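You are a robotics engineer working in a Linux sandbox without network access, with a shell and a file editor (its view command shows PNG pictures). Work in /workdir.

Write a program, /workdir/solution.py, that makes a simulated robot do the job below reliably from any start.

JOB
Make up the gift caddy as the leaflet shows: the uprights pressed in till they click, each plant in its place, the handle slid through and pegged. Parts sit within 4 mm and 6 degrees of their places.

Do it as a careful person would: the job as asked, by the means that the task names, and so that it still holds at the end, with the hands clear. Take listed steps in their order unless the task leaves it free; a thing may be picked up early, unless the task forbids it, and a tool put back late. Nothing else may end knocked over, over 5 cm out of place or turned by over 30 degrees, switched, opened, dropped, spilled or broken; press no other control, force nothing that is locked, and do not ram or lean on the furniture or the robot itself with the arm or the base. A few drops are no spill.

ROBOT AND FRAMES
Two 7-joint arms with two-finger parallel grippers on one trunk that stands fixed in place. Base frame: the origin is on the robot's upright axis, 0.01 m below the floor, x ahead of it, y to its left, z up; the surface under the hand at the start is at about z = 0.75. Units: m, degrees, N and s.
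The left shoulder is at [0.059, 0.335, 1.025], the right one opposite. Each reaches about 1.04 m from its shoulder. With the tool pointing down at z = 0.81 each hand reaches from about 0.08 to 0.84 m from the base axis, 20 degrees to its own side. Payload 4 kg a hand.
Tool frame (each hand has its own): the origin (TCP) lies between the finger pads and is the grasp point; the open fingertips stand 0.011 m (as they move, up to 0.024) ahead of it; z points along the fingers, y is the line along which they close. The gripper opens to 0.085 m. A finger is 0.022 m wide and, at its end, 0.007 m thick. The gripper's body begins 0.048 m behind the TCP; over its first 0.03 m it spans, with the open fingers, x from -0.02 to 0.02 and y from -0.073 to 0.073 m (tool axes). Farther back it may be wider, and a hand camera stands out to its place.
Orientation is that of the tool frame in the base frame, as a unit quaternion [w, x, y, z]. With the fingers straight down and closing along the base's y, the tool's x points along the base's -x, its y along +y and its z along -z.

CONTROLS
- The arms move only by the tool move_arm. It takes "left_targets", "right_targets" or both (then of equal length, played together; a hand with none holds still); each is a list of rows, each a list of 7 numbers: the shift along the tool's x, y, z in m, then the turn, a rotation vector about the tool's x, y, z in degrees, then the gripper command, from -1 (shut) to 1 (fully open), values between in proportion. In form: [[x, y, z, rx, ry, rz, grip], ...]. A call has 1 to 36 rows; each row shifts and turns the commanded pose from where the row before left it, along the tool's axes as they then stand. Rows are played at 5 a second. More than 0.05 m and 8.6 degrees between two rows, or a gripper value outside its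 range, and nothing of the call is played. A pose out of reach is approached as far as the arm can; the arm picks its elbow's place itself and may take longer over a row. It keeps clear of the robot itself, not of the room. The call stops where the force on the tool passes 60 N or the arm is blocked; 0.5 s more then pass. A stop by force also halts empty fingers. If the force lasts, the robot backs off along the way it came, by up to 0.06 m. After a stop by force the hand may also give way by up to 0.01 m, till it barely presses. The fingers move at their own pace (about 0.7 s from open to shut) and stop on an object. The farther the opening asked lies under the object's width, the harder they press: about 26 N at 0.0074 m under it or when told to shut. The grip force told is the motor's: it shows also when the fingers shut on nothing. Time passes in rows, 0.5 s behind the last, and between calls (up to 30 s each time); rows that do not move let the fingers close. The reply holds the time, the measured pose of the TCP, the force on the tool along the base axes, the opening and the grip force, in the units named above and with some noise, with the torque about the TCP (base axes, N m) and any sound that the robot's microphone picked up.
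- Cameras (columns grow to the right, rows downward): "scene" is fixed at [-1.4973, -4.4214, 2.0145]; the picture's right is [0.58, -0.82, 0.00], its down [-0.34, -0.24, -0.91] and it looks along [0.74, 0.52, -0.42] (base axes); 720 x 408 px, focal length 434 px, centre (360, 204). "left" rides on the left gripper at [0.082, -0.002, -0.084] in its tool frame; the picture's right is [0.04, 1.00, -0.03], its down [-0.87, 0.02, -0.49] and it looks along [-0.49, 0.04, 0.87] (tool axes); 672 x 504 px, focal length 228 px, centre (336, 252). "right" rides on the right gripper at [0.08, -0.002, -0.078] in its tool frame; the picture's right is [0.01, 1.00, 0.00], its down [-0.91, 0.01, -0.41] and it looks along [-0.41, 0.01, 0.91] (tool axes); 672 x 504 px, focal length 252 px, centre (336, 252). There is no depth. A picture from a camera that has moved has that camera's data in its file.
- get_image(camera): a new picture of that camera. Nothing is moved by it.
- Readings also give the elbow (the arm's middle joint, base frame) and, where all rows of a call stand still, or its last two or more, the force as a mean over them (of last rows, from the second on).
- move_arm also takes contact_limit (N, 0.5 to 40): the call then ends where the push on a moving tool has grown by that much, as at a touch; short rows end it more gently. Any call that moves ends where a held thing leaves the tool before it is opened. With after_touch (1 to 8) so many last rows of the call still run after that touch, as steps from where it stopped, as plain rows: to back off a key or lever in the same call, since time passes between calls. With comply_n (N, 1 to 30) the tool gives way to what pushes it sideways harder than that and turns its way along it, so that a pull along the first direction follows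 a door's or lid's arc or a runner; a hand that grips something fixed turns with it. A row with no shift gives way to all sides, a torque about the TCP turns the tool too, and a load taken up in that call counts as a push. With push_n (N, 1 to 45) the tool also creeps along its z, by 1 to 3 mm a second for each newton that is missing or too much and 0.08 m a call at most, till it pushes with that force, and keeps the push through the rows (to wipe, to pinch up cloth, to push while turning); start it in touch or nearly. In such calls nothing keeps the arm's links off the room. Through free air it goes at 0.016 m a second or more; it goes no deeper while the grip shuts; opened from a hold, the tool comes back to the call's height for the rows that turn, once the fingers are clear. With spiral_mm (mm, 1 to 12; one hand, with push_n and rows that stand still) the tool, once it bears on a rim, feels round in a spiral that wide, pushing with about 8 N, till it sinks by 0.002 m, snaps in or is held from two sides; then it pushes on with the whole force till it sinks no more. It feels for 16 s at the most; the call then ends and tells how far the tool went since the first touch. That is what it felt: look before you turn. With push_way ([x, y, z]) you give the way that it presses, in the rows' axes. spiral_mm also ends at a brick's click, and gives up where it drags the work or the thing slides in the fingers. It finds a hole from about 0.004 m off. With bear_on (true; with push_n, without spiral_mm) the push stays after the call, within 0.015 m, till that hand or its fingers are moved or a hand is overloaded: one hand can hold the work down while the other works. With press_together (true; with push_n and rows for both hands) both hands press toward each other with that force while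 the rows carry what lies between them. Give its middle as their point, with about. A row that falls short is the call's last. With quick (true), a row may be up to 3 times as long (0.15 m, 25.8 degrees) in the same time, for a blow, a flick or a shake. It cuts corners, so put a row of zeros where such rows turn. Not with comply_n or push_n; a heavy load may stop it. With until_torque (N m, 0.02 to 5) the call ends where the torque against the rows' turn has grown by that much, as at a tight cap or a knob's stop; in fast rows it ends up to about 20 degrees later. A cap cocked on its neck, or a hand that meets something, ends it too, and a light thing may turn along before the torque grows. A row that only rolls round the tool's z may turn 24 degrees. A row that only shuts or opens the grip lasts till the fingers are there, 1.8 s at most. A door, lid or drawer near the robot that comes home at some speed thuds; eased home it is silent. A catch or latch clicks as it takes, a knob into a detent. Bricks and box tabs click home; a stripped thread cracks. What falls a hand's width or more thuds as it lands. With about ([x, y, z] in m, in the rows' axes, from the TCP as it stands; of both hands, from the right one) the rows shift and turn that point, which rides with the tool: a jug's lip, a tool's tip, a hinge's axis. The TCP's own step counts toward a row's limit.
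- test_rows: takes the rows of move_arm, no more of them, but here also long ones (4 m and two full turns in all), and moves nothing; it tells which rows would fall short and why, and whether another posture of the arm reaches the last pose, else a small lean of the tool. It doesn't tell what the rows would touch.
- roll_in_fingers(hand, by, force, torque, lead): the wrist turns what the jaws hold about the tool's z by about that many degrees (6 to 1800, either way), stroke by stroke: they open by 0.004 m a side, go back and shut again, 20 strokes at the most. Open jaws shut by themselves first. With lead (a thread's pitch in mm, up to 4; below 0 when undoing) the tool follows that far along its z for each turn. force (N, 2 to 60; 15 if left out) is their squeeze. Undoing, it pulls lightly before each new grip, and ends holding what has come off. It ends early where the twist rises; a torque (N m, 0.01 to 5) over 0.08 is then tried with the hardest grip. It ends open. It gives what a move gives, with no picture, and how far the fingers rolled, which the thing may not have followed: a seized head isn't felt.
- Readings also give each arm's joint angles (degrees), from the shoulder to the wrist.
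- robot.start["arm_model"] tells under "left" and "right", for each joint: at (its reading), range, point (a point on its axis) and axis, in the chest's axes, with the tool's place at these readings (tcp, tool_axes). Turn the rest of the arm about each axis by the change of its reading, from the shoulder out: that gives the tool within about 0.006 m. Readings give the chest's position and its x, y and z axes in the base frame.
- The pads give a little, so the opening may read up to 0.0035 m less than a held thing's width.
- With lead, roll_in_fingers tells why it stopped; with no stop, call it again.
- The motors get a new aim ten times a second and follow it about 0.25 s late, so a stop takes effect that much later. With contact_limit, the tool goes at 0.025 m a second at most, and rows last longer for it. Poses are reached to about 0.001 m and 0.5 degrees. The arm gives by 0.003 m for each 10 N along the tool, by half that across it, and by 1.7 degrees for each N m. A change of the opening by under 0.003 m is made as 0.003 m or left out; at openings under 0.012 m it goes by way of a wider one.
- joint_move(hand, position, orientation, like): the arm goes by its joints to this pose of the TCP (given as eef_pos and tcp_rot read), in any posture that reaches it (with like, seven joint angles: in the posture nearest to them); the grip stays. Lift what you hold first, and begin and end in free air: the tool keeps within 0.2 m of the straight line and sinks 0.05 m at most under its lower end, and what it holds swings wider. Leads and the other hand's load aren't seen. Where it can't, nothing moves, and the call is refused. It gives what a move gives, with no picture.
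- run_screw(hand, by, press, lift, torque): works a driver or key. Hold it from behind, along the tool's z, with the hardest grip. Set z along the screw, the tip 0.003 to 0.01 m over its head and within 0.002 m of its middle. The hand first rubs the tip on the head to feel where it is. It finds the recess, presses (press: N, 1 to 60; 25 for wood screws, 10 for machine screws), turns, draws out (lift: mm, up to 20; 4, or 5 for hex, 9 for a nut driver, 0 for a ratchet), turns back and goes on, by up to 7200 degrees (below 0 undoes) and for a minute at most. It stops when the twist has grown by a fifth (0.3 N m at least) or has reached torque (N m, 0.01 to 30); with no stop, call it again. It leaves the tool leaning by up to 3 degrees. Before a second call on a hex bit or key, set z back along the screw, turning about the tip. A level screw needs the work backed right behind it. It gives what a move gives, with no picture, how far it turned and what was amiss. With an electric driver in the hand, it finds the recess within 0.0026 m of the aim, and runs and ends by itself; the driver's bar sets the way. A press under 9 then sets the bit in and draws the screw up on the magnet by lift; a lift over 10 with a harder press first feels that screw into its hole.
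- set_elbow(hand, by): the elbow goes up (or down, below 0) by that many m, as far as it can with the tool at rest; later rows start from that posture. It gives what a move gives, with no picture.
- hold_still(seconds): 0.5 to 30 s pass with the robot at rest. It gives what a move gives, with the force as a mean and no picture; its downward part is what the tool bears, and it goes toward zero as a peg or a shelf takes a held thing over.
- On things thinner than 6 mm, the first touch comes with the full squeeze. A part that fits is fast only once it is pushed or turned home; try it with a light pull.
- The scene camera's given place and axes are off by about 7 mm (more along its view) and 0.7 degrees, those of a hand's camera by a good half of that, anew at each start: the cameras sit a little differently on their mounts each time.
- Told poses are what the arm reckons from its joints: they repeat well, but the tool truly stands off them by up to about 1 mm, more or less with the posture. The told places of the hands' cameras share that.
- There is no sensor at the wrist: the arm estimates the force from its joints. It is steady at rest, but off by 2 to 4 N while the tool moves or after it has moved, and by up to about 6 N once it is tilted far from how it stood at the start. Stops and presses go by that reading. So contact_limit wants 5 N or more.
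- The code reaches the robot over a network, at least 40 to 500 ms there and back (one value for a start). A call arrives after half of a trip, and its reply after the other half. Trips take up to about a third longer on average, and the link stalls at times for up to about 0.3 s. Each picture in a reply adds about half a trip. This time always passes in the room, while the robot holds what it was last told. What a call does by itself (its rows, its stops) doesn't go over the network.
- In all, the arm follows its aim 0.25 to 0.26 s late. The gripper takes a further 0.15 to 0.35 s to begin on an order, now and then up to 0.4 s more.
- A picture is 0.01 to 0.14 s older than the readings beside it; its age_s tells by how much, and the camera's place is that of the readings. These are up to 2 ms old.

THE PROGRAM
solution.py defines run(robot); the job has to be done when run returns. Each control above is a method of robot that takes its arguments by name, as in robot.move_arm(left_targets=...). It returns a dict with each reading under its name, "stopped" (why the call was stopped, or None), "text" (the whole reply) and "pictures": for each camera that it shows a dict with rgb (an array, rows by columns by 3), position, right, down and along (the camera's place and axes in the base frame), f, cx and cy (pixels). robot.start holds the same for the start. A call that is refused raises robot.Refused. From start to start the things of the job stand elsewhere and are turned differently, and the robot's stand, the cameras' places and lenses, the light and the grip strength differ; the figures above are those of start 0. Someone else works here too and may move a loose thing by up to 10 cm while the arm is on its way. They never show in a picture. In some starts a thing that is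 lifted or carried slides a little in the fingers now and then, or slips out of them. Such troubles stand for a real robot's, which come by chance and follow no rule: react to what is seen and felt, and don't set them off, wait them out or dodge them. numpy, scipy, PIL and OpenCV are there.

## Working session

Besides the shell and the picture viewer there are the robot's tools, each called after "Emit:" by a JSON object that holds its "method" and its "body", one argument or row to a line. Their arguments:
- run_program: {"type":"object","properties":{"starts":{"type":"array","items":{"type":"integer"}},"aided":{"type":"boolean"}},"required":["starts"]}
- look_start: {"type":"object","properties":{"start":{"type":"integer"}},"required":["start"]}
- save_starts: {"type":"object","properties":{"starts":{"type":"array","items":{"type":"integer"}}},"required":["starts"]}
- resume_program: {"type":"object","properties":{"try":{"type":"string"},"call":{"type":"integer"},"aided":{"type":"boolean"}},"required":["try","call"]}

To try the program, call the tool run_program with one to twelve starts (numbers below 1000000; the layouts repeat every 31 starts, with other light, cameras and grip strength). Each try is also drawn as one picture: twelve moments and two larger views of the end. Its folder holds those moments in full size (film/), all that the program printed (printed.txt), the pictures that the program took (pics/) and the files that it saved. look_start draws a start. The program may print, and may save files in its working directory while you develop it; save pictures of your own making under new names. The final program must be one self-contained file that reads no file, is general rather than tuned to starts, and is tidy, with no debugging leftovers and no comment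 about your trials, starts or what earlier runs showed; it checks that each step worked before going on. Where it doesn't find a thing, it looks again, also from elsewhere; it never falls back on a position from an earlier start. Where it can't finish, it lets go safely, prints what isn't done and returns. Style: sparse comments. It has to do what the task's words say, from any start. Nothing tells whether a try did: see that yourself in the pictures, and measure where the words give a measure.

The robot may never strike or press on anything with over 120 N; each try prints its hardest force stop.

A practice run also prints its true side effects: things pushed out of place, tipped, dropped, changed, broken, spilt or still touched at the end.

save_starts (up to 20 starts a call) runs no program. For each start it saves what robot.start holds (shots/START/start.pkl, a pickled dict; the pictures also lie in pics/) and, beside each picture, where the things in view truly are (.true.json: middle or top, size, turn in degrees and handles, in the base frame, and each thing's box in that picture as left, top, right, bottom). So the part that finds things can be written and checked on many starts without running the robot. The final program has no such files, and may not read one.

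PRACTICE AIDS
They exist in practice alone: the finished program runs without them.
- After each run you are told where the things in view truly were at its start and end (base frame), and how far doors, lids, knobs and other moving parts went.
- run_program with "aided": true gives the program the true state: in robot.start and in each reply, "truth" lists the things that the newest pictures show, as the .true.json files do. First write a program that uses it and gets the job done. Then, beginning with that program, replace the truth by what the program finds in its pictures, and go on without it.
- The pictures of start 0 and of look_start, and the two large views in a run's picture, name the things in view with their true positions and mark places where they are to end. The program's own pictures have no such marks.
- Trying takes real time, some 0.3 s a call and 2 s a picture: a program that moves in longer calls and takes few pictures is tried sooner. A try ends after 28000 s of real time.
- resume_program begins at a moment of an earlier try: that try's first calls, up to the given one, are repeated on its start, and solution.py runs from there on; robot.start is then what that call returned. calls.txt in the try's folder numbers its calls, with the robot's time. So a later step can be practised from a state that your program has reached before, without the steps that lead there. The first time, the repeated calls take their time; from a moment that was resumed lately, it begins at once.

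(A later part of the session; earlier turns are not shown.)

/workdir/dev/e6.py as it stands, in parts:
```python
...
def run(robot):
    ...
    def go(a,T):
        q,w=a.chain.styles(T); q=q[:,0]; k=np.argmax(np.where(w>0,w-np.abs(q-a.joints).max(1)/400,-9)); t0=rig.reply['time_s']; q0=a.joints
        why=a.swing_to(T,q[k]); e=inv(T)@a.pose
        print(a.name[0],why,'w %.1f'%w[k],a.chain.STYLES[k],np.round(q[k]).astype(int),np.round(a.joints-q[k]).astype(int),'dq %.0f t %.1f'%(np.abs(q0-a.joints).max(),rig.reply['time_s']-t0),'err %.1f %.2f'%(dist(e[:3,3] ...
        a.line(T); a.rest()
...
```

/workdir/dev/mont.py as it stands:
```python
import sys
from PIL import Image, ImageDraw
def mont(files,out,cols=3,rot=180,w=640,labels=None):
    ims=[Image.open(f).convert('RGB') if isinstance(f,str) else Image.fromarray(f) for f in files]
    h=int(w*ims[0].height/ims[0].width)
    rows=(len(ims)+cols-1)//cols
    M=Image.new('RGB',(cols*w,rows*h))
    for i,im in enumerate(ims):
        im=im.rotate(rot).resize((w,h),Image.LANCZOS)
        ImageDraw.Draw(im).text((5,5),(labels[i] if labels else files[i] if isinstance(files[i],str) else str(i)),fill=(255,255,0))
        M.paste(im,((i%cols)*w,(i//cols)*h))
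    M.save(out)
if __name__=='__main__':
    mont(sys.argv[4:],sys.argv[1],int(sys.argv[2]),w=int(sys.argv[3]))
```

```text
start 10: the program ran to its end; ended at 117 s after 63 calls; force stops 0; side effects: none; picture: runs/013_start10/film.png
truly, at the start (base frame, m): plant caddy middle [0.687, -0.124, 0.768], turned -84.0 degrees; mini heather middle [0.546, 0.281, 0.821], turned 6.0 degrees; mini cyclamen middle [0.882, 0.236, 0.809], turned -84.0 degrees; mini heather middle [0.483, 0.123, 0.818], turned 136.0 degrees; mini heather middle [0.729, 0.332, 0.818], turned -112.0 degrees; mini cyclamen middle [0.649, 0.057, 0.809], turned -143.0 degrees; mini heather middle [0.666, 0.195, 0.821], turned 105.0 degrees; handle peg middle [0.717, -0.382, 0.77], turned -146.0 degrees; handle peg middle [0.776, -0.388, 0.77], turned 88.0 degrees; handle bar middle [0.552, -0.156, 0.757], turned -87.0 degrees; handle upright middle [0.634, -0.372, 0.851], turned 88.0 degrees; handle upright middle [0.631, -0.441, 0.851], turned 88.0 degrees
truly, at the end (base frame, m): plant caddy middle [0.687, -0.124, 0.768], turned -84.0 degrees; mini heather middle [0.546, 0.281, 0.821], turned 6.0 degrees; mini cyclamen middle [0.882, 0.236, 0.809], turned -84.0 degrees; mini heather middle [0.483, 0.123, 0.818], turned 136.0 degrees; mini heather middle [0.729, 0.332, 0.818], turned -112.0 degrees; mini cyclamen middle [0.649, 0.057, 0.809], turned -143.0 degrees; mini heather middle [0.666, 0.195, 0.821], turned 105.0 degrees; handle peg middle [0.776, -0.388, 0.77], turned 88.0 degrees; handle bar middle [0.552, -0.156, 0.757], turned -87.0 degrees; handle upright middle [0.634, -0.372, 0.851], turned 88.0 degrees; handle upright middle [0.631, -0.441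, 0.851], turned 88.0 degrees; baby pumpkin middle [0.483, 0.645, 0.765], turned 75.0 degrees; card punnet right front ear middle [0.511, 0.813, 0.748], turned to 0.0 degrees (shut 90.0, open 0.0)
truly, parts that move: card punnet right front ear turns from 90 (shut) to 0 (open) degrees: 0 at the start, 0 to 0 on the way, 0 at the end
l None w 2.6 [25.  1.  1.] [-92  24 -52  74  19  90 -17] [-1  3 -3 -1  3  1 -1] dq 165 t 9.1 err 0.6 0.30
r None w 2.3 [40.  1. -1.] [ -52   26 -104  105 -130  -79  -81] [ 2 -1  5 -1  0  3  2] dq 159 t 9.0 err 0.2 0.23
r None w 2.4 [40.  1. -1.] [  -9   31  -73   81 -137  -84  -67] [ 2  0  3 -1  0  1  1] dq 42 t 2.9 err 0.2 0.19
r None w 2.9 [10.  1.  1.] [ 20  38 -14  44  13 100  72] [ 0  0  0  1 -1 -1  1] dq 182 t 10.4 err 0.4 0.37
r None w 3.0 [10.  1.  1.] [  3  38 -14  44  10  93 -13] [ 0  0  1  1 -1 -1  1] dq 84 t 5.2 err 0.2 0.22
r None w 2.6 [10.  1.  1.] [-22  43 -12  32   9 105   5] [ 1  0  4  1 -3 -1  1] dq 24 t 2.0 err 0.7 0.16
r None w 2.5 [10.  1.  1.] [-34  45 -12  32   1 106 -74] [-1  0 -1  0  0  0  0] dq 80 t 4.9 err 0.2 0.34
r None w 2.6 [25.  1.  1.] [ -72   23  -56   82   13   77 -142] [ 3  0  6 -1 -2 -1  3] dq 66 t 4.2 err 0.5 0.13
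r None w 2.6 [25.  1.  1.] [-92  24 -52  74  19  90 -17] [-2  3 -4 -1  3  0 -2] dq 122 t 7.1 err 0.7 0.30
l None w 2.2 [-35.  -1.   1.] [-133  -24  -96   92  -36   83 -100] [-4 -2  2 -1 -2  3  4] dq 78 t 4.7 err 0.7 0.17
l None w 2.9 [10.  1.  1.] [-18  35 -15  50   3  96 -88] [-1  0  0  0  0  0  0] dq 117 t 6.1 err 0.4 0.26
l None w 3.0 [10.  1.  1.] [ 11  41 -13  38  10  96 -19] [0 0 0 1 0 0 0] dq 70 t 4.4 err 0.6 0.36
l None w 2.9 [10.  1.  1.] [ 25  39 -13  45  10  98  66] [-1  0 -1  1  1 -1  0] dq 85 t 5.2 err 0.6 0.29
l None w 2.9 [10.  1.  1.] [ 34  34 -15  56  16  86 128] [-1  0 -1  1  0 -1  0] dq 62 t 4.0 err 0.2 0.30
l None w 2.5 [40.  1.  1.] [-16  28 -90  98  54  85  85] [ 2  0  4 -1  0 -2  1] dq 70 t 4.1 err 0.4 0.25
l None w 2.6 [25.  1.  1.] [-92  24 -52  74  19  90 -17] [-1  3 -4 -1  3  1 -2] dq 104 t 6.2 err 0.4 0.19

start 11: the program ran to its end; ended at 129 s after 63 calls; force stops 0; side effects: none; picture: runs/013_start11/film.png
truly, at the start (base frame, m): plant caddy middle [0.553, -0.307, 0.768], turned -84.0 degrees; mini heather middle [0.687, 0.012, 0.818], turned 117.0 degrees; mini cyclamen middle [0.531, 0.058, 0.807], turned 64.0 degrees; mini heather middle [0.617, -0.036, 0.815], turned -129.0 degrees; mini heather middle [0.4, -0.372, 0.815], turned -10.0 degrees; mini cyclamen middle [0.688, -0.088, 0.807], turned -56.0 degrees; mini heather middle [0.657, 0.13, 0.818], turned -7.0 degrees; handle peg middle [0.75, -0.523, 0.769], turned -46.0 degrees; handle peg middle [0.363, -0.453, 0.769], turned -39.0 degrees; handle bar middle [0.42, -0.145, 0.758], turned -99.0 degrees; handle upright middle [0.481, -0.496, 0.847], turned 107.0 degrees; handle upright middle [0.5, -0.559, 0.847], turned 107.0 degrees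; parts holder middle [0.503, -0.569, 0.761], turned -73.0 degrees
truly, at the end (base frame, m): plant caddy middle [0.553, -0.307, 0.768], turned -84.0 degrees; mini heather middle [0.687, 0.012, 0.818], turned 117.0 degrees; mini cyclamen middle [0.531, 0.058, 0.807], turned 64.0 degrees; mini heather middle [0.617, -0.036, 0.815], turned -129.0 degrees; mini heather middle [0.4, -0.372, 0.815], turned -10.0 degrees; mini cyclamen middle [0.688, -0.088, 0.807], turned -56.0 degrees; mini heather middle [0.657, 0.13, 0.818], turned -7.0 degrees; handle peg middle [0.75, -0.523, 0.769], turned -46.0 degrees; handle peg middle [0.363, -0.453, 0.769], turned -39.0 degrees; handle bar middle [0.42, -0.145, 0.758], turned -99.0 degrees; handle upright middle [0.481, -0.496, 0.847], turned 107.0 degrees; handle upright middle [0.5, -0.559, 0.847], turned 107.0 degrees; parts holder middle [0.503, -0.569, 0.761], turned -73.0 degrees
truly, parts that move: card punnet right inner wall turns from 90 (shut) to 0 (open) degrees: -0 at the start, -0 to -0 on the way, -0 at the end; card punnet right wall top turns from 90 (shut) to 0 (open) degrees: -0 at the start, -0 to -0 on the way, -0 at the end
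l None w 2.6 [25.  1.  1.] [-92  24 -51  74  19  90 -17] [-1  3 -3 -2  3  1 -1] dq 164 t 9.1 err 0.5 0.28
r None w 2.3 [40.  1. -1.] [ -52   26 -104  105 -130  -79  -81] [ 2 -1  6 -1  0  3  2] dq 173 t 11.2 err 0.3 0.33
r None w 2.4 [40.  1. -1.] [  -9   31  -73   80 -137  -84  -67] [ 2  0  3 -1  0  1  1] dq 42 t 3.1 err 0.6 0.31
r None w 2.9 [10.  1.  1.] [ 20  38 -14  44  13 100  72] [ 0  0  0  1  0 -1  0] dq 182 t 10.6 err 0.5 0.11
r None w 3.0 [10.  1.  1.] [  3  38 -14  43  10  94 -13] [ 0  0  1  1 -1  0  1] dq 83 t 5.4 err 0.5 0.28
r None w 2.6 [10.  1.  1.] [-22  44 -12  32   9 105   5] [ 0  0  3  1 -3 -1  2] dq 25 t 2.4 err 0.2 0.37
r None w 2.5 [10.  1.  1.] [-34  45 -12  32   1 106 -74] [ 0  0  1  1 -1 -1  1] dq 80 t 5.3 err 0.9 0.14
r None w 2.6 [25.  1.  1.] [ -72   23  -56   82   13   77 -142] [ 3  0  6 -1 -2 -1  3] dq 66 t 4.6 err 0.5 0.18
r None w 2.6 [25.  1.  1.] [-92  24 -51  74  19  90 -17] [-1  3 -4 -1  3  1 -2] dq 121 t 7.4 err 0.4 0.19
l None w 2.2 [-35.  -1.   1.] [-133  -24  -96   92  -36   83 -100] [-3 -2  2 -1 -2  3  5] dq 78 t 4.8 err 0.5 0.25
l None w 2.9 [10.  1.  1.] [-18  35 -14  50   3  96 -88] [-1  0 -1  0  0  0  0] dq 117 t 6.5 err 0.5 0.25
l None w 2.9 [10.  1.  1.] [ 11  41 -13  38  10  96 -19] [-1  0  0  1  0 -1  0] dq 69 t 4.8 err 0.6 0.22
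l None w 2.9 [10.  1.  1.] [ 25  39 -13  45  10  98  66] [-1  0 -2  1  1 -1  0] dq 84 t 5.5 err 0.5 0.28
l None w 2.9 [10.  1.  1.] [ 34  34 -15  56  16  86 128] [-1  0 -1  1  0  0  0] dq 62 t 4.4 err 0.8 0.24
l None w 2.5 [40.  1.  1.] [-16  28 -90  98  54  85  85] [ 2  0  4 -1  0 -2  1] dq 70 t 4.4 err 0.5 0.27
l None w 2.6 [25.  1.  1.] [-92  24 -51  74  19  90 -17] [-1  3 -3 -2  3  1 -1] dq 104 t 6.5 err 0.4 0.11

start 12: the program ran to its end; ended at 110 s after 63 calls; force stops 0; side effects: none; picture: runs/013_start12/film.png
truly, at the start (base frame, m): plant caddy middle [0.561, -0.303, 0.758], turned 15.0 degrees; mini heather middle [0.564, -0.122, 0.804], turned -41.0 degrees; mini cyclamen middle [0.474, 0.079, 0.794], turned -13.0 degrees; mini heather middle [0.763, -0.011, 0.802], turned -8.0 degrees; mini heather middle [0.698, -0.072, 0.802], turned 160.0 degrees; mini cyclamen middle [0.567, -0.008, 0.794], turned -99.0 degrees; mini heather middle [0.423, 0.207, 0.804], turned -117.0 degrees; handle peg middle [0.519, -0.452, 0.759], turned 75.0 degrees; handle peg middle [0.658, -0.539, 0.759], turned 24.0 degrees; handle bar middle [0.391, -0.203, 0.749], turned -98.0 degrees; handle upright middle [0.422, -0.491, 0.831], turned 80.0 degrees; handle upright middle [0.413, -0.551, 0.831], turned 82.0 degrees; parts holder middle [0.412, -0.561, 0.752], turned -98.0 degrees
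truly, at the end (base frame, m): plant caddy middle [0.561, -0.303, 0.758], turned 15.0 degrees; mini heather middle [0.564, -0.122, 0.804], turned -41.0 degrees; mini cyclamen middle [0.474, 0.079, 0.794], turned -13.0 degrees; mini heather middle [0.763, -0.011, 0.802], turned -8.0 degrees; mini heather middle [0.698, -0.072, 0.802], turned 160.0 degrees; mini cyclamen middle [0.567, -0.008, 0.794], turned -99.0 degrees; mini heather middle [0.423, 0.207, 0.804], turned -117.0 degrees; handle peg middle [0.519, -0.452, 0.759], turned 75.0 degrees; handle peg middle [0.658, -0.539, 0.759], turned 24.0 degrees; handle bar middle [0.391, -0.203, 0.749], turned -98.0 degrees; handle upright middle [0.422, -0.491, 0.831], turned 80.0 degrees; handle upright middle [0.413, -0.551, 0.831], turned 82.0 degrees; parts holder middle [0.412, -0.561, 0.752], turned -98.0 degrees; baby pumpkin middle [0.49, 0.567, 0.758], turned 99.0 degrees; card punnet right front ear middle [0.526, 0.683, 0.741], turned to 0.0 degrees (shut 90.0, open 0.0); card punnet front wall middle [0.535, 0.806, 0.741], turned to -0.0 degrees (shut 90.0, open 0.0)
truly, parts that move: card punnet right front ear turns from 90 (shut) to 0 (open) degrees: 0 at the start, 0 to 0 on the way, 0 at the end; card punnet front wall turns from 90 (shut) to 0 (open) degrees: -0 at the start, -0 to -0 on the way, -0 at the end; card punnet right inner wall turns from 90 (shut) to 0 (open) degrees: -0 at the start, -0 to -0 on the way, -0 at the end
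l None w 2.6 [25.  1.  1.] [-92  24 -51  74  19  90 -17] [-1  3 -3 -2  3  1 -1] dq 159 t 8.8 err 0.3 0.25
r None w 2.5 [40.  1.  1.] [ -52   26 -104  105   50   79   99] [ 3  1  4 -1  1 -1  1] dq 44 t 3.1 err 0.6 0.11
r None w 2.8 [25.  1.  1.] [ -1  24 -53  80  31  77 122] [ 1  1  1 -1  0 -1  1] dq 48 t 3.3 err 0.6 0.22
r None w 2.9 [10.  1.  1.] [ 20  38 -14  44  13 100  72] [-1  0  0  1  0 -1  0] dq 50 t 3.7 err 0.5 0.29
r None w 3.0 [10.  1.  1.] [  3  38 -14  43  10  94 -13] [ 0  0  0  1  0 -1  0] dq 84 t 5.4 err 0.5 0.12
r None w 2.6 [10.  1.  1.] [-22  44 -12  32   9 105   5] [ 0  0  2  1 -2 -1  1] dq 25 t 2.3 err 0.5 0.21
r None w 2.5 [10.  1.  1.] [-34  45 -12  32   1 106 -74] [-1  0 -1  0  1 -1  0] dq 80 t 5.2 err 0.9 0.14
r None w 2.6 [25.  1.  1.] [ -72   23  -56   82   13   77 -142] [ 3  0  6 -1 -2  0  3] dq 66 t 4.4 err 0.3 0.20
r None w 2.6 [25.  1.  1.] [-92  24 -52  74  19  90 -17] [-1  3 -4 -1  4  1 -2] dq 121 t 7.3 err 0.2 0.10
l None w 2.2 [-35.  -1.   1.] [-133  -24  -96   92  -36   83 -100] [-3 -2  2 -1 -2  3  4] dq 78 t 4.7 err 0.4 0.04
l None w 2.9 [10.  1.  1.] [-18  35 -15  50   3  96 -88] [-1  0 -1  0  1  0  0] dq 117 t 6.3 err 0.4 0.22
l None w 3.0 [10.  1.  1.] [ 11  41 -13  38  10  96 -19] [ 0  0  1  1  0 -1  0] dq 70 t 4.6 err 0.9 0.26
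l None w 2.9 [10.  1.  1.] [ 24  39 -13  45  10  98  66] [-1  0 -1  1  0 -1  0] dq 85 t 5.4 err 0.4 0.33
l None w 2.9 [10.  1.  1.] [ 34  33 -15  56  16  86 128] [ 0  0  1  1 -1 -1  1] dq 62 t 4.3 err 0.6 0.22
l None w 2.5 [40.  1.  1.] [-16  28 -90  98  54  85  85] [ 2  0  4 -1  0 -2  1] dq 71 t 4.2 err 0.6 0.15
l None w 2.6 [25.  1.  1.] [-92  24 -51  74  19  90 -17] [-1  3 -3 -1  3  0 -2] dq 105 t 6.3 err 0.5 0.23
```

```bash
cd /workdir && sed -i "s/^        print(a.name/        0 and print(a.name/" dev/e6.py && cat dev/p1_geom.py dev/p3_arm.py dev/e6.py > solution.py
```

```text
(no output)
```

Emit:
{"method": "run_program", "body": {
  "starts": [31,13,14,15,16,17,18,19],
  "aided": true
}}

```text
start 31: the program ran to its end; ended at 105 s after 63 calls; force stops 0; side effects: none; picture: runs/014_start31/film.png
truly, at the start (base frame, m): plant caddy middle [0.673, -0.031, 0.771], turned 96.0 degrees; mini heather middle [0.742, 0.311, 0.822], turned 46.0 degrees; mini cyclamen middle [0.424, 0.185, 0.811], turned -143.0 degrees; mini heather middle [0.659, 0.146, 0.819], turned 153.0 degrees; mini heather middle [0.671, 0.461, 0.819], turned -86.0 degrees; mini cyclamen middle [0.532, 0.06, 0.811], turned 18.0 degrees; mini heather middle [0.499, 0.13, 0.822], turned 113.0 degrees; handle peg middle [0.45, -0.329, 0.772], turned -77.0 degrees; handle peg middle [0.806, -0.196, 0.772], turned 1.0 degrees; handle bar middle [0.445, -0.108, 0.76], turned -83.0 degrees; handle upright middle [0.621, -0.217, 0.851], turned 102.0 degrees; handle upright middle [0.634, -0.283, 0.851], turned 102.0 degrees; parts holder middle [0.637, -0.293, 0.763], turned -78.0 degrees
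truly, at the end (base frame, m): plant caddy middle [0.673, -0.031, 0.771], turned 96.0 degrees; mini heather middle [0.742, 0.311, 0.822], turned 46.0 degrees; mini cyclamen middle [0.424, 0.185, 0.811], turned -143.0 degrees; mini heather middle [0.659, 0.146, 0.819], turned 153.0 degrees; mini heather middle [0.671, 0.461, 0.819], turned -86.0 degrees; mini cyclamen middle [0.532, 0.06, 0.811], turned 18.0 degrees; mini heather middle [0.499, 0.13, 0.822], turned 113.0 degrees; handle peg middle [0.45, -0.329, 0.772], turned -77.0 degrees; handle peg middle [0.806, -0.196, 0.772], turned 1.0 degrees; handle bar middle [0.445, -0.108, 0.76], turned -83.0 degrees; handle upright middle [0.621, -0.217, 0.851], turned 102.0 degrees; handle upright middle [0.634, -0.283, 0.851], turned 102.0 degrees; baby pumpkin middle [0.508, 0.74, 0.769], turned 117.0 degrees
truly, parts that move: card punnet right front ear turns from 90 (shut) to 0 (open) degrees: 0 at the start, 0 to 0 on the way, 0 at the end

start 13: the program ran to its end; ended at 115 s after 63 calls; force stops 0; side effects: none; picture: runs/014_start13/film.png
truly, at the start (base frame, m): plant caddy middle [0.536, -0.241, 0.768], turned -113.0 degrees; mini heather middle [0.569, 0.238, 0.818], turned -118.0 degrees; mini cyclamen middle [0.463, 0.226, 0.808], turned 142.0 degrees; mini heather middle [0.542, 0.085, 0.816], turned 164.0 degrees; mini heather middle [0.442, -0.003, 0.816], turned -78.0 degrees; mini cyclamen middle [0.463, 0.082, 0.808], turned -38.0 degrees; mini heather middle [0.657, 0.052, 0.818], turned 130.0 degrees; handle peg middle [0.548, -0.712, 0.77], turned -66.0 degrees; handle peg middle [0.419, -0.488, 0.77], turned -62.0 degrees; handle bar middle [0.368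, -0.243, 0.758], turned -94.0 degrees; handle upright middle [0.571, -0.5, 0.848], turned 89.0 degrees; handle upright middle [0.57, -0.566, 0.848], turned 89.0 degrees; parts holder middle [0.57, -0.577, 0.761], turned -91.0 degrees; leaflet middle [0.863, -0.244, 0.875], turned -92.0 degrees
truly, at the end (base frame, m): plant caddy middle [0.536, -0.241, 0.768], turned -113.0 degrees; mini heather middle [0.569, 0.238, 0.818], turned -118.0 degrees; mini cyclamen middle [0.463, 0.226, 0.808], turned 142.0 degrees; mini heather middle [0.542, 0.085, 0.816], turned 164.0 degrees; mini heather middle [0.442, -0.003, 0.816], turned -78.0 degrees; mini cyclamen middle [0.463, 0.082, 0.808], turned -38.0 degrees; mini heather middle [0.657, 0.052, 0.818], turned 130.0 degrees; handle peg middle [0.548, -0.712, 0.77], turned -66.0 degrees; handle peg middle [0.419, -0.488, 0.77], turned -62.0 degrees; handle bar middle [0.368, -0.243, 0.758], turned -94.0 degrees; handle upright middle [0.571, -0.5, 0.848], turned 89.0 degrees; handle upright middle [0.57, -0.566, 0.848], turned 89.0 degrees; baby pumpkin middle [0.459, 0.589, 0.766], turned 11.0 degrees; card punnet right wall top middle [0.56, 0.693, 0.749], turned to -0.0 degrees (shut 90.0, open 0.0); card punnet right outer wall middle [0.562, 0.723, 0.749], turned to 0.0 degrees (shut 90.0, open 0.0)
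truly, parts that move: card punnet right front ear turns from 90 (shut) to 0 (open) degrees: 0 at the start, 0 to 0 on the way, 0 at the end; card punnet front wall turns from 90 (shut) to 0 (open) degrees: -0 at the start, -0 to -0 on the way, -0 at the end; card punnet right inner wall turns from 90 (shut) to 0 (open) degrees: -0 at the start, -0 to -0 on the way, -0 at the end; card punnet right wall top turns from 90 (shut) to 0 (open) degrees: -0 at the start, -0 to -0 on the way, -0 at the end; card punnet right outer wall turns from 90 (shut) to 0 (open) degrees: 0 at the start, 0 to 0 on the way, 0 at the end

start 14: the program ran to its end; ended at 125 s after 63 calls; force stops 0; side effects: none; picture: runs/014_start14/film.png
truly, at the start (base frame, m): plant caddy middle [0.691, -0.283, 0.762], turned -72.0 degrees; mini heather middle [0.783, -0.054, 0.81], turned -23.0 degrees; mini cyclamen middle [0.708, 0.156, 0.799], turned -114.0 degrees; mini heather middle [0.561, -0.072, 0.807], turned -100.0 degrees; mini heather middle [0.582, 0.154, 0.807], turned 102.0 degrees; mini cyclamen middle [0.547, 0.05, 0.799], turned -85.0 degrees; mini heather middle [0.759, 0.058, 0.81], turned -121.0 degrees; handle peg middle [0.511, -0.38, 0.764], turned -97.0 degrees; handle bar middle [0.502, -0.123, 0.753], turned 90.0 degrees; handle upright middle [0.623, -0.516, 0.837], turned 91.0 degrees; handle upright middle [0.624, -0.578, 0.837], turned 91.0 degrees; parts holder middle [0.624, -0.588, 0.756], turned -89.0 degrees
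truly, at the end (base frame, m): plant caddy middle [0.691, -0.283, 0.762], turned -72.0 degrees; mini heather middle [0.783, -0.054, 0.81], turned -23.0 degrees; mini cyclamen middle [0.708, 0.156, 0.799], turned -114.0 degrees; mini heather middle [0.561, -0.072, 0.807], turned -100.0 degrees; mini heather middle [0.582, 0.154, 0.807], turned 102.0 degrees; mini cyclamen middle [0.547, 0.05, 0.799], turned -85.0 degrees; mini heather middle [0.759, 0.058, 0.81], turned -121.0 degrees; handle peg middle [0.511, -0.38, 0.764], turned -97.0 degrees; handle bar middle [0.502, -0.123, 0.753], turned 90.0 degrees; handle upright middle [0.623, -0.516, 0.837], turned 91.0 degrees; handle upright middle [0.624, -0.578, 0.837], turned 91.0 degrees
truly, parts that move: card punnet right inner wall turns from 90 (shut) to 0 (open) degrees: -0 at the start, -0 to -0 on the way, -0 at the end; card punnet right wall top turns from 90 (shut) to 0 (open) degrees: -0 at the start, -0 to -0 on the way, -0 at the end

start 15: the program ran to its end; ended at 106 s after 63 calls; force stops 0; side effects: none; picture: runs/014_start15/film.png
truly, at the start (base frame, m): plant caddy middle [0.659, -0.093, 0.761], turned -102.0 degrees; mini heather middle [0.699, 0.135, 0.809], turned -141.0 degrees; mini cyclamen middle [0.522, 0.277, 0.799], turned -122.0 degrees; mini heather middle [0.544, 0.08, 0.806], turned 176.0 degrees; mini heather middle [0.593, 0.237, 0.806], turned 89.0 degrees; mini cyclamen middle [0.682, 0.334, 0.799], turned 121.0 degrees; mini heather middle [0.548, 0.374, 0.809], turned -88.0 degrees; handle peg middle [0.788, -0.127, 0.763], turned -40.0 degrees; handle peg middle [0.663, -0.517, 0.763], turned 124.0 degrees; handle bar middle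 [0.526, -0.179, 0.752], turned 91.0 degrees; handle upright middle [0.732, -0.319, 0.836], turned 73.0 degrees; handle upright middle [0.713, -0.379, 0.836], turned 73.0 degrees
truly, at the end (base frame, m): plant caddy middle [0.659, -0.093, 0.761], turned -102.0 degrees; mini heather middle [0.699, 0.135, 0.809], turned -141.0 degrees; mini cyclamen middle [0.522, 0.277, 0.799], turned -122.0 degrees; mini heather middle [0.544, 0.08, 0.806], turned 176.0 degrees; mini heather middle [0.593, 0.237, 0.806], turned 89.0 degrees; mini cyclamen middle [0.682, 0.334, 0.799], turned 121.0 degrees; mini heather middle [0.548, 0.374, 0.809], turned -88.0 degrees; handle peg middle [0.788, -0.127, 0.763], turned -40.0 degrees; handle peg middle [0.663, -0.517, 0.763], turned 124.0 degrees; handle bar middle [0.526, -0.179, 0.752], turned 91.0 degrees; handle upright middle [0.732, -0.319, 0.836], turned 73.0 degrees; handle upright middle [0.713, -0.379, 0.836], turned 73.0 degrees; baby pumpkin middle [0.543, 0.714, 0.761], turned 89.0 degrees

start 16: the program ran to its end; ended at 109 s after 63 calls; force stops 0; side effects: none; picture: runs/014_start16/film.png
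truly, at the start (base frame, m): plant caddy middle [0.634, -0.137, 0.757], turned -102.0 degrees; mini heather middle [0.721, 0.253, 0.808], turned 37.0 degrees; mini cyclamen middle [0.822, 0.11, 0.797], turned 165.0 degrees; mini heather middle [0.465, 0.287, 0.805], turned 156.0 degrees; mini heather middle [0.488, -0.004, 0.805], turned -93.0 degrees; mini cyclamen middle [0.563, 0.268, 0.797], turned 51.0 degrees; mini heather middle [0.619, 0.092, 0.808], turned -138.0 degrees; handle peg middle [0.405, -0.434, 0.758], turned -89.0 degrees; handle peg middle [0.748, -0.285, 0.758], turned -43.0 degrees; handle bar middle [0.463, -0.217, 0.746], turned 78.0 degrees; handle upright middle [0.591, -0.323, 0.838], turned 67.0 degrees; handle upright middle [0.564, -0.386, 0.838], turned 67.0 degrees; parts holder middle [0.56, -0.395, 0.749], turned -113.0 degrees
truly, at the end (base frame, m): plant caddy middle [0.634, -0.137, 0.757], turned -102.0 degrees; mini heather middle [0.721, 0.253, 0.808], turned 37.0 degrees; mini cyclamen middle [0.822, 0.11, 0.797], turned 165.0 degrees; mini heather middle [0.465, 0.287, 0.805], turned 156.0 degrees; mini heather middle [0.488, -0.004, 0.805], turned -93.0 degrees; mini cyclamen middle [0.563, 0.268, 0.797], turned 51.0 degrees; mini heather middle [0.619, 0.092, 0.808], turned -138.0 degrees; handle peg middle [0.405, -0.434, 0.758], turned -89.0 degrees; handle peg middle [0.748, -0.285, 0.758], turned -43.0 degrees; handle bar middle [0.463, -0.217, 0.746], turned 78.0 degrees; handle upright middle [0.591, -0.323, 0.838], turned 67.0 degrees; handle upright middle [0.564, -0.386, 0.838], turned 67.0 degrees

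start 17: the program ran to its end; ended at 116 s after 63 calls; force stops 0; side effects: none; picture: runs/014_start17/film.png
truly, at the start (base frame, m): plant caddy middle [0.639, -0.117, 0.75], turned 3.0 degrees; mini heather middle [0.77, 0.221, 0.799], turned 45.0 degrees; mini cyclamen middle [0.472, 0.192, 0.788], turned 92.0 degrees; mini heather middle [0.537, 0.266, 0.796], turned -154.0 degrees; mini heather middle [0.553, 0.119, 0.796], turned -79.0 degrees; mini cyclamen middle [0.709, 0.07, 0.788], turned -52.0 degrees; mini heather middle [0.583, 0.025, 0.799], turned 138.0 degrees; handle peg middle [0.548, -0.415, 0.751], turned -66.0 degrees; handle peg middle [0.644, -0.54, 0.751], turned 154.0 degrees; handle bar middle [0.447, -0.195, 0.74], turned -90.0 degrees; handle upright middle [0.703, -0.349, 0.827], turned 82.0 degrees; handle upright middle [0.694, -0.412, 0.827], turned 82.0 degrees; parts holder middle [0.693, -0.422, 0.743], turned -98.0 degrees
truly, at the end (base frame, m): plant caddy middle [0.639, -0.117, 0.75], turned 3.0 degrees; mini heather middle [0.77, 0.221, 0.799], turned 45.0 degrees; mini cyclamen middle [0.472, 0.192, 0.788], turned 92.0 degrees; mini heather middle [0.537, 0.266, 0.796], turned -154.0 degrees; mini heather middle [0.553, 0.119, 0.796], turned -79.0 degrees; mini cyclamen middle [0.709, 0.07, 0.788], turned -52.0 degrees; mini heather middle [0.583, 0.025, 0.799], turned 138.0 degrees; handle peg middle [0.548, -0.415, 0.751], turned -66.0 degrees; handle peg middle [0.644, -0.54, 0.751], turned 154.0 degrees; handle bar middle [0.447, -0.195, 0.74], turned -90.0 degrees; handle upright middle [0.703, -0.349, 0.827], turned 82.0 degrees; handle upright middle [0.694, -0.412, 0.827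], turned 82.0 degrees; baby pumpkin middle [0.518, 0.713, 0.749], turned 66.0 degrees

start 18: the program ran to its end; ended at 125 s after 63 calls; force stops 0; side effects: none; picture: runs/014_start18/film.png
truly, at the start (base frame, m): plant caddy middle [0.613, -0.173, 0.752], turned -78.0 degrees; mini heather middle [0.678, 0.143, 0.799], turned -118.0 degrees; mini cyclamen middle [0.498, 0.221, 0.789], turned 86.0 degrees; mini heather middle [0.619, 0.06, 0.796], turned -5.0 degrees; mini heather middle [0.461, -0.005, 0.796], turned -107.0 degrees; mini cyclamen middle [0.608, 0.275, 0.789], turned 71.0 degrees; mini heather middle [0.563, -0.002, 0.799], turned 60.0 degrees; handle peg middle [0.665, -0.605, 0.753], turned 41.0 degrees; handle peg middle [0.442, -0.401, 0.753], turned -160.0 degrees; handle bar middle [0.429, -0.223, 0.742], turned 91.0 degrees; handle upright middle [0.533, -0.398, 0.826], turned 88.0 degrees; handle upright middle [0.531, -0.46, 0.826], turned -95.0 degrees; parts holder middle [0.531, -0.47, 0.745], turned -92.0 degrees; leaflet middle [0.876, -0.205, 0.863], turned -101.0 degrees
truly, at the end (base frame, m): plant caddy middle [0.613, -0.173, 0.752], turned -78.0 degrees; mini heather middle [0.678, 0.143, 0.799], turned -118.0 degrees; mini cyclamen middle [0.498, 0.221, 0.789], turned 86.0 degrees; mini heather middle [0.619, 0.06, 0.796], turned -5.0 degrees; mini heather middle [0.461, -0.005, 0.796], turned -107.0 degrees; mini cyclamen middle [0.608, 0.275, 0.789], turned 71.0 degrees; mini heather middle [0.563, -0.002, 0.799], turned 60.0 degrees; handle peg middle [0.665, -0.605, 0.753], turned 41.0 degrees; handle peg middle [0.442, -0.401, 0.753], turned -160.0 degrees; handle bar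 middle [0.429, -0.223, 0.742], turned 91.0 degrees; handle upright middle [0.533, -0.398, 0.826], turned 88.0 degrees; handle upright middle [0.531, -0.46, 0.826], turned -95.0 degrees; card punnet right front ear middle [0.531, 0.785, 0.734], turned to 0.0 degrees (shut 90.0, open 0.0)
truly, parts that move: card punnet right front ear turns from 90 (shut) to 0 (open) degrees: 0 at the start, 0 to 0 on the way, 0 at the end

start 19: the program ran to its end; ended at 104 s after 63 calls; force stops 0; side effects: none; picture: runs/014_start19/film.png
truly, at the start (base frame, m): plant caddy middle [0.725, -0.132, 0.752], turned 115.0 degrees; mini heather middle [0.583, 0.202, 0.8], turned 147.0 degrees; mini cyclamen middle [0.632, 0.303, 0.789], turned 100.0 degrees; mini heather middle [0.714, 0.243, 0.797], turned -90.0 degrees; mini heather middle [0.509, 0.278, 0.797], turned 169.0 degrees; mini cyclamen middle [0.656, 0.076, 0.789], turned 29.0 degrees; mini heather middle [0.569, 0.117, 0.8], turned 158.0 degrees; handle peg middle [0.551, -0.575, 0.753], turned 65.0 degrees; handle peg middle [0.528, -0.419, 0.753], turned -29.0 degrees; handle bar middle [0.554, -0.16, 0.742], turned -85.0 degrees; handle upright middle [0.719, -0.366, 0.827], turned 133.0 degrees; handle upright middle [0.762, -0.412, 0.827], turned 133.0 degrees
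truly, at the end (base frame, m): plant caddy middle [0.725, -0.132, 0.752], turned 115.0 degrees; mini heather middle [0.583, 0.202, 0.8], turned 147.0 degrees; mini cyclamen middle [0.632, 0.303, 0.789], turned 100.0 degrees; mini heather middle [0.714, 0.243, 0.797], turned -90.0 degrees; mini heather middle [0.509, 0.278, 0.797], turned 169.0 degrees; mini cyclamen middle [0.656, 0.076, 0.789], turned 29.0 degrees; mini heather middle [0.569, 0.117, 0.8], turned 158.0 degrees; handle peg middle [0.551, -0.575, 0.753], turned 65.0 degrees; handle peg middle [0.528, -0.419, 0.753], turned -29.0 degrees; handle bar middle [0.554, -0.16, 0.742], turned -85.0 degrees; handle upright middle [0.719, -0.366, 0.827], turned 133.0 degrees; handle upright middle [0.762, -0.412, 0.827], turned 133.0 degrees; baby pumpkin middle [0.475, 0.58, 0.751], turned 13.0 degrees; card punnet right front ear middle [0.494, 0.775, 0.734], turned to 0.0 degrees (shut 90.0, open 0.0)
truly, parts that move: card punnet right front ear turns from 90 (shut) to 0 (open) degrees: 0 at the start, 0 to 0 on the way, 0 at the end
```

```bash
cd /workdir && ls -la runs/*/survey.pkl | wc -l; df -h . | tail -1
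```

```text
22
/dev/vda        252G  2.2G   80G   3% /
```

```bash
cd /workdir && mkdir -p data && for d in runs/013_start* runs/014_start*; do k=${d##*start}; cp $d/survey.pkl data/$k.pkl; done; cp runs/012_start0/survey.pkl data/0.pkl; ls data
python - <<'E'
import pickle,sys
sys.path.insert(0,'dev')
from mont import mont
ks=[31]+list(range(1,20))
mont([pickle.load(open(f'data/{k}.pkl','rb'))['views'][0]['picture']['rgb'] for k in ks],'pics/m.png',4,w=480,labels=[str(k) for k in ks])
E
```

```text
0.pkl
1.pkl
10.pkl
11.pkl
12.pkl
13.pkl
14.pkl
15.pkl
16.pkl
17.pkl
18.pkl
19.pkl
2.pkl
3.pkl
31.pkl
4.pkl
5.pkl
6.pkl
7.pkl
8.pkl
9.pkl
```

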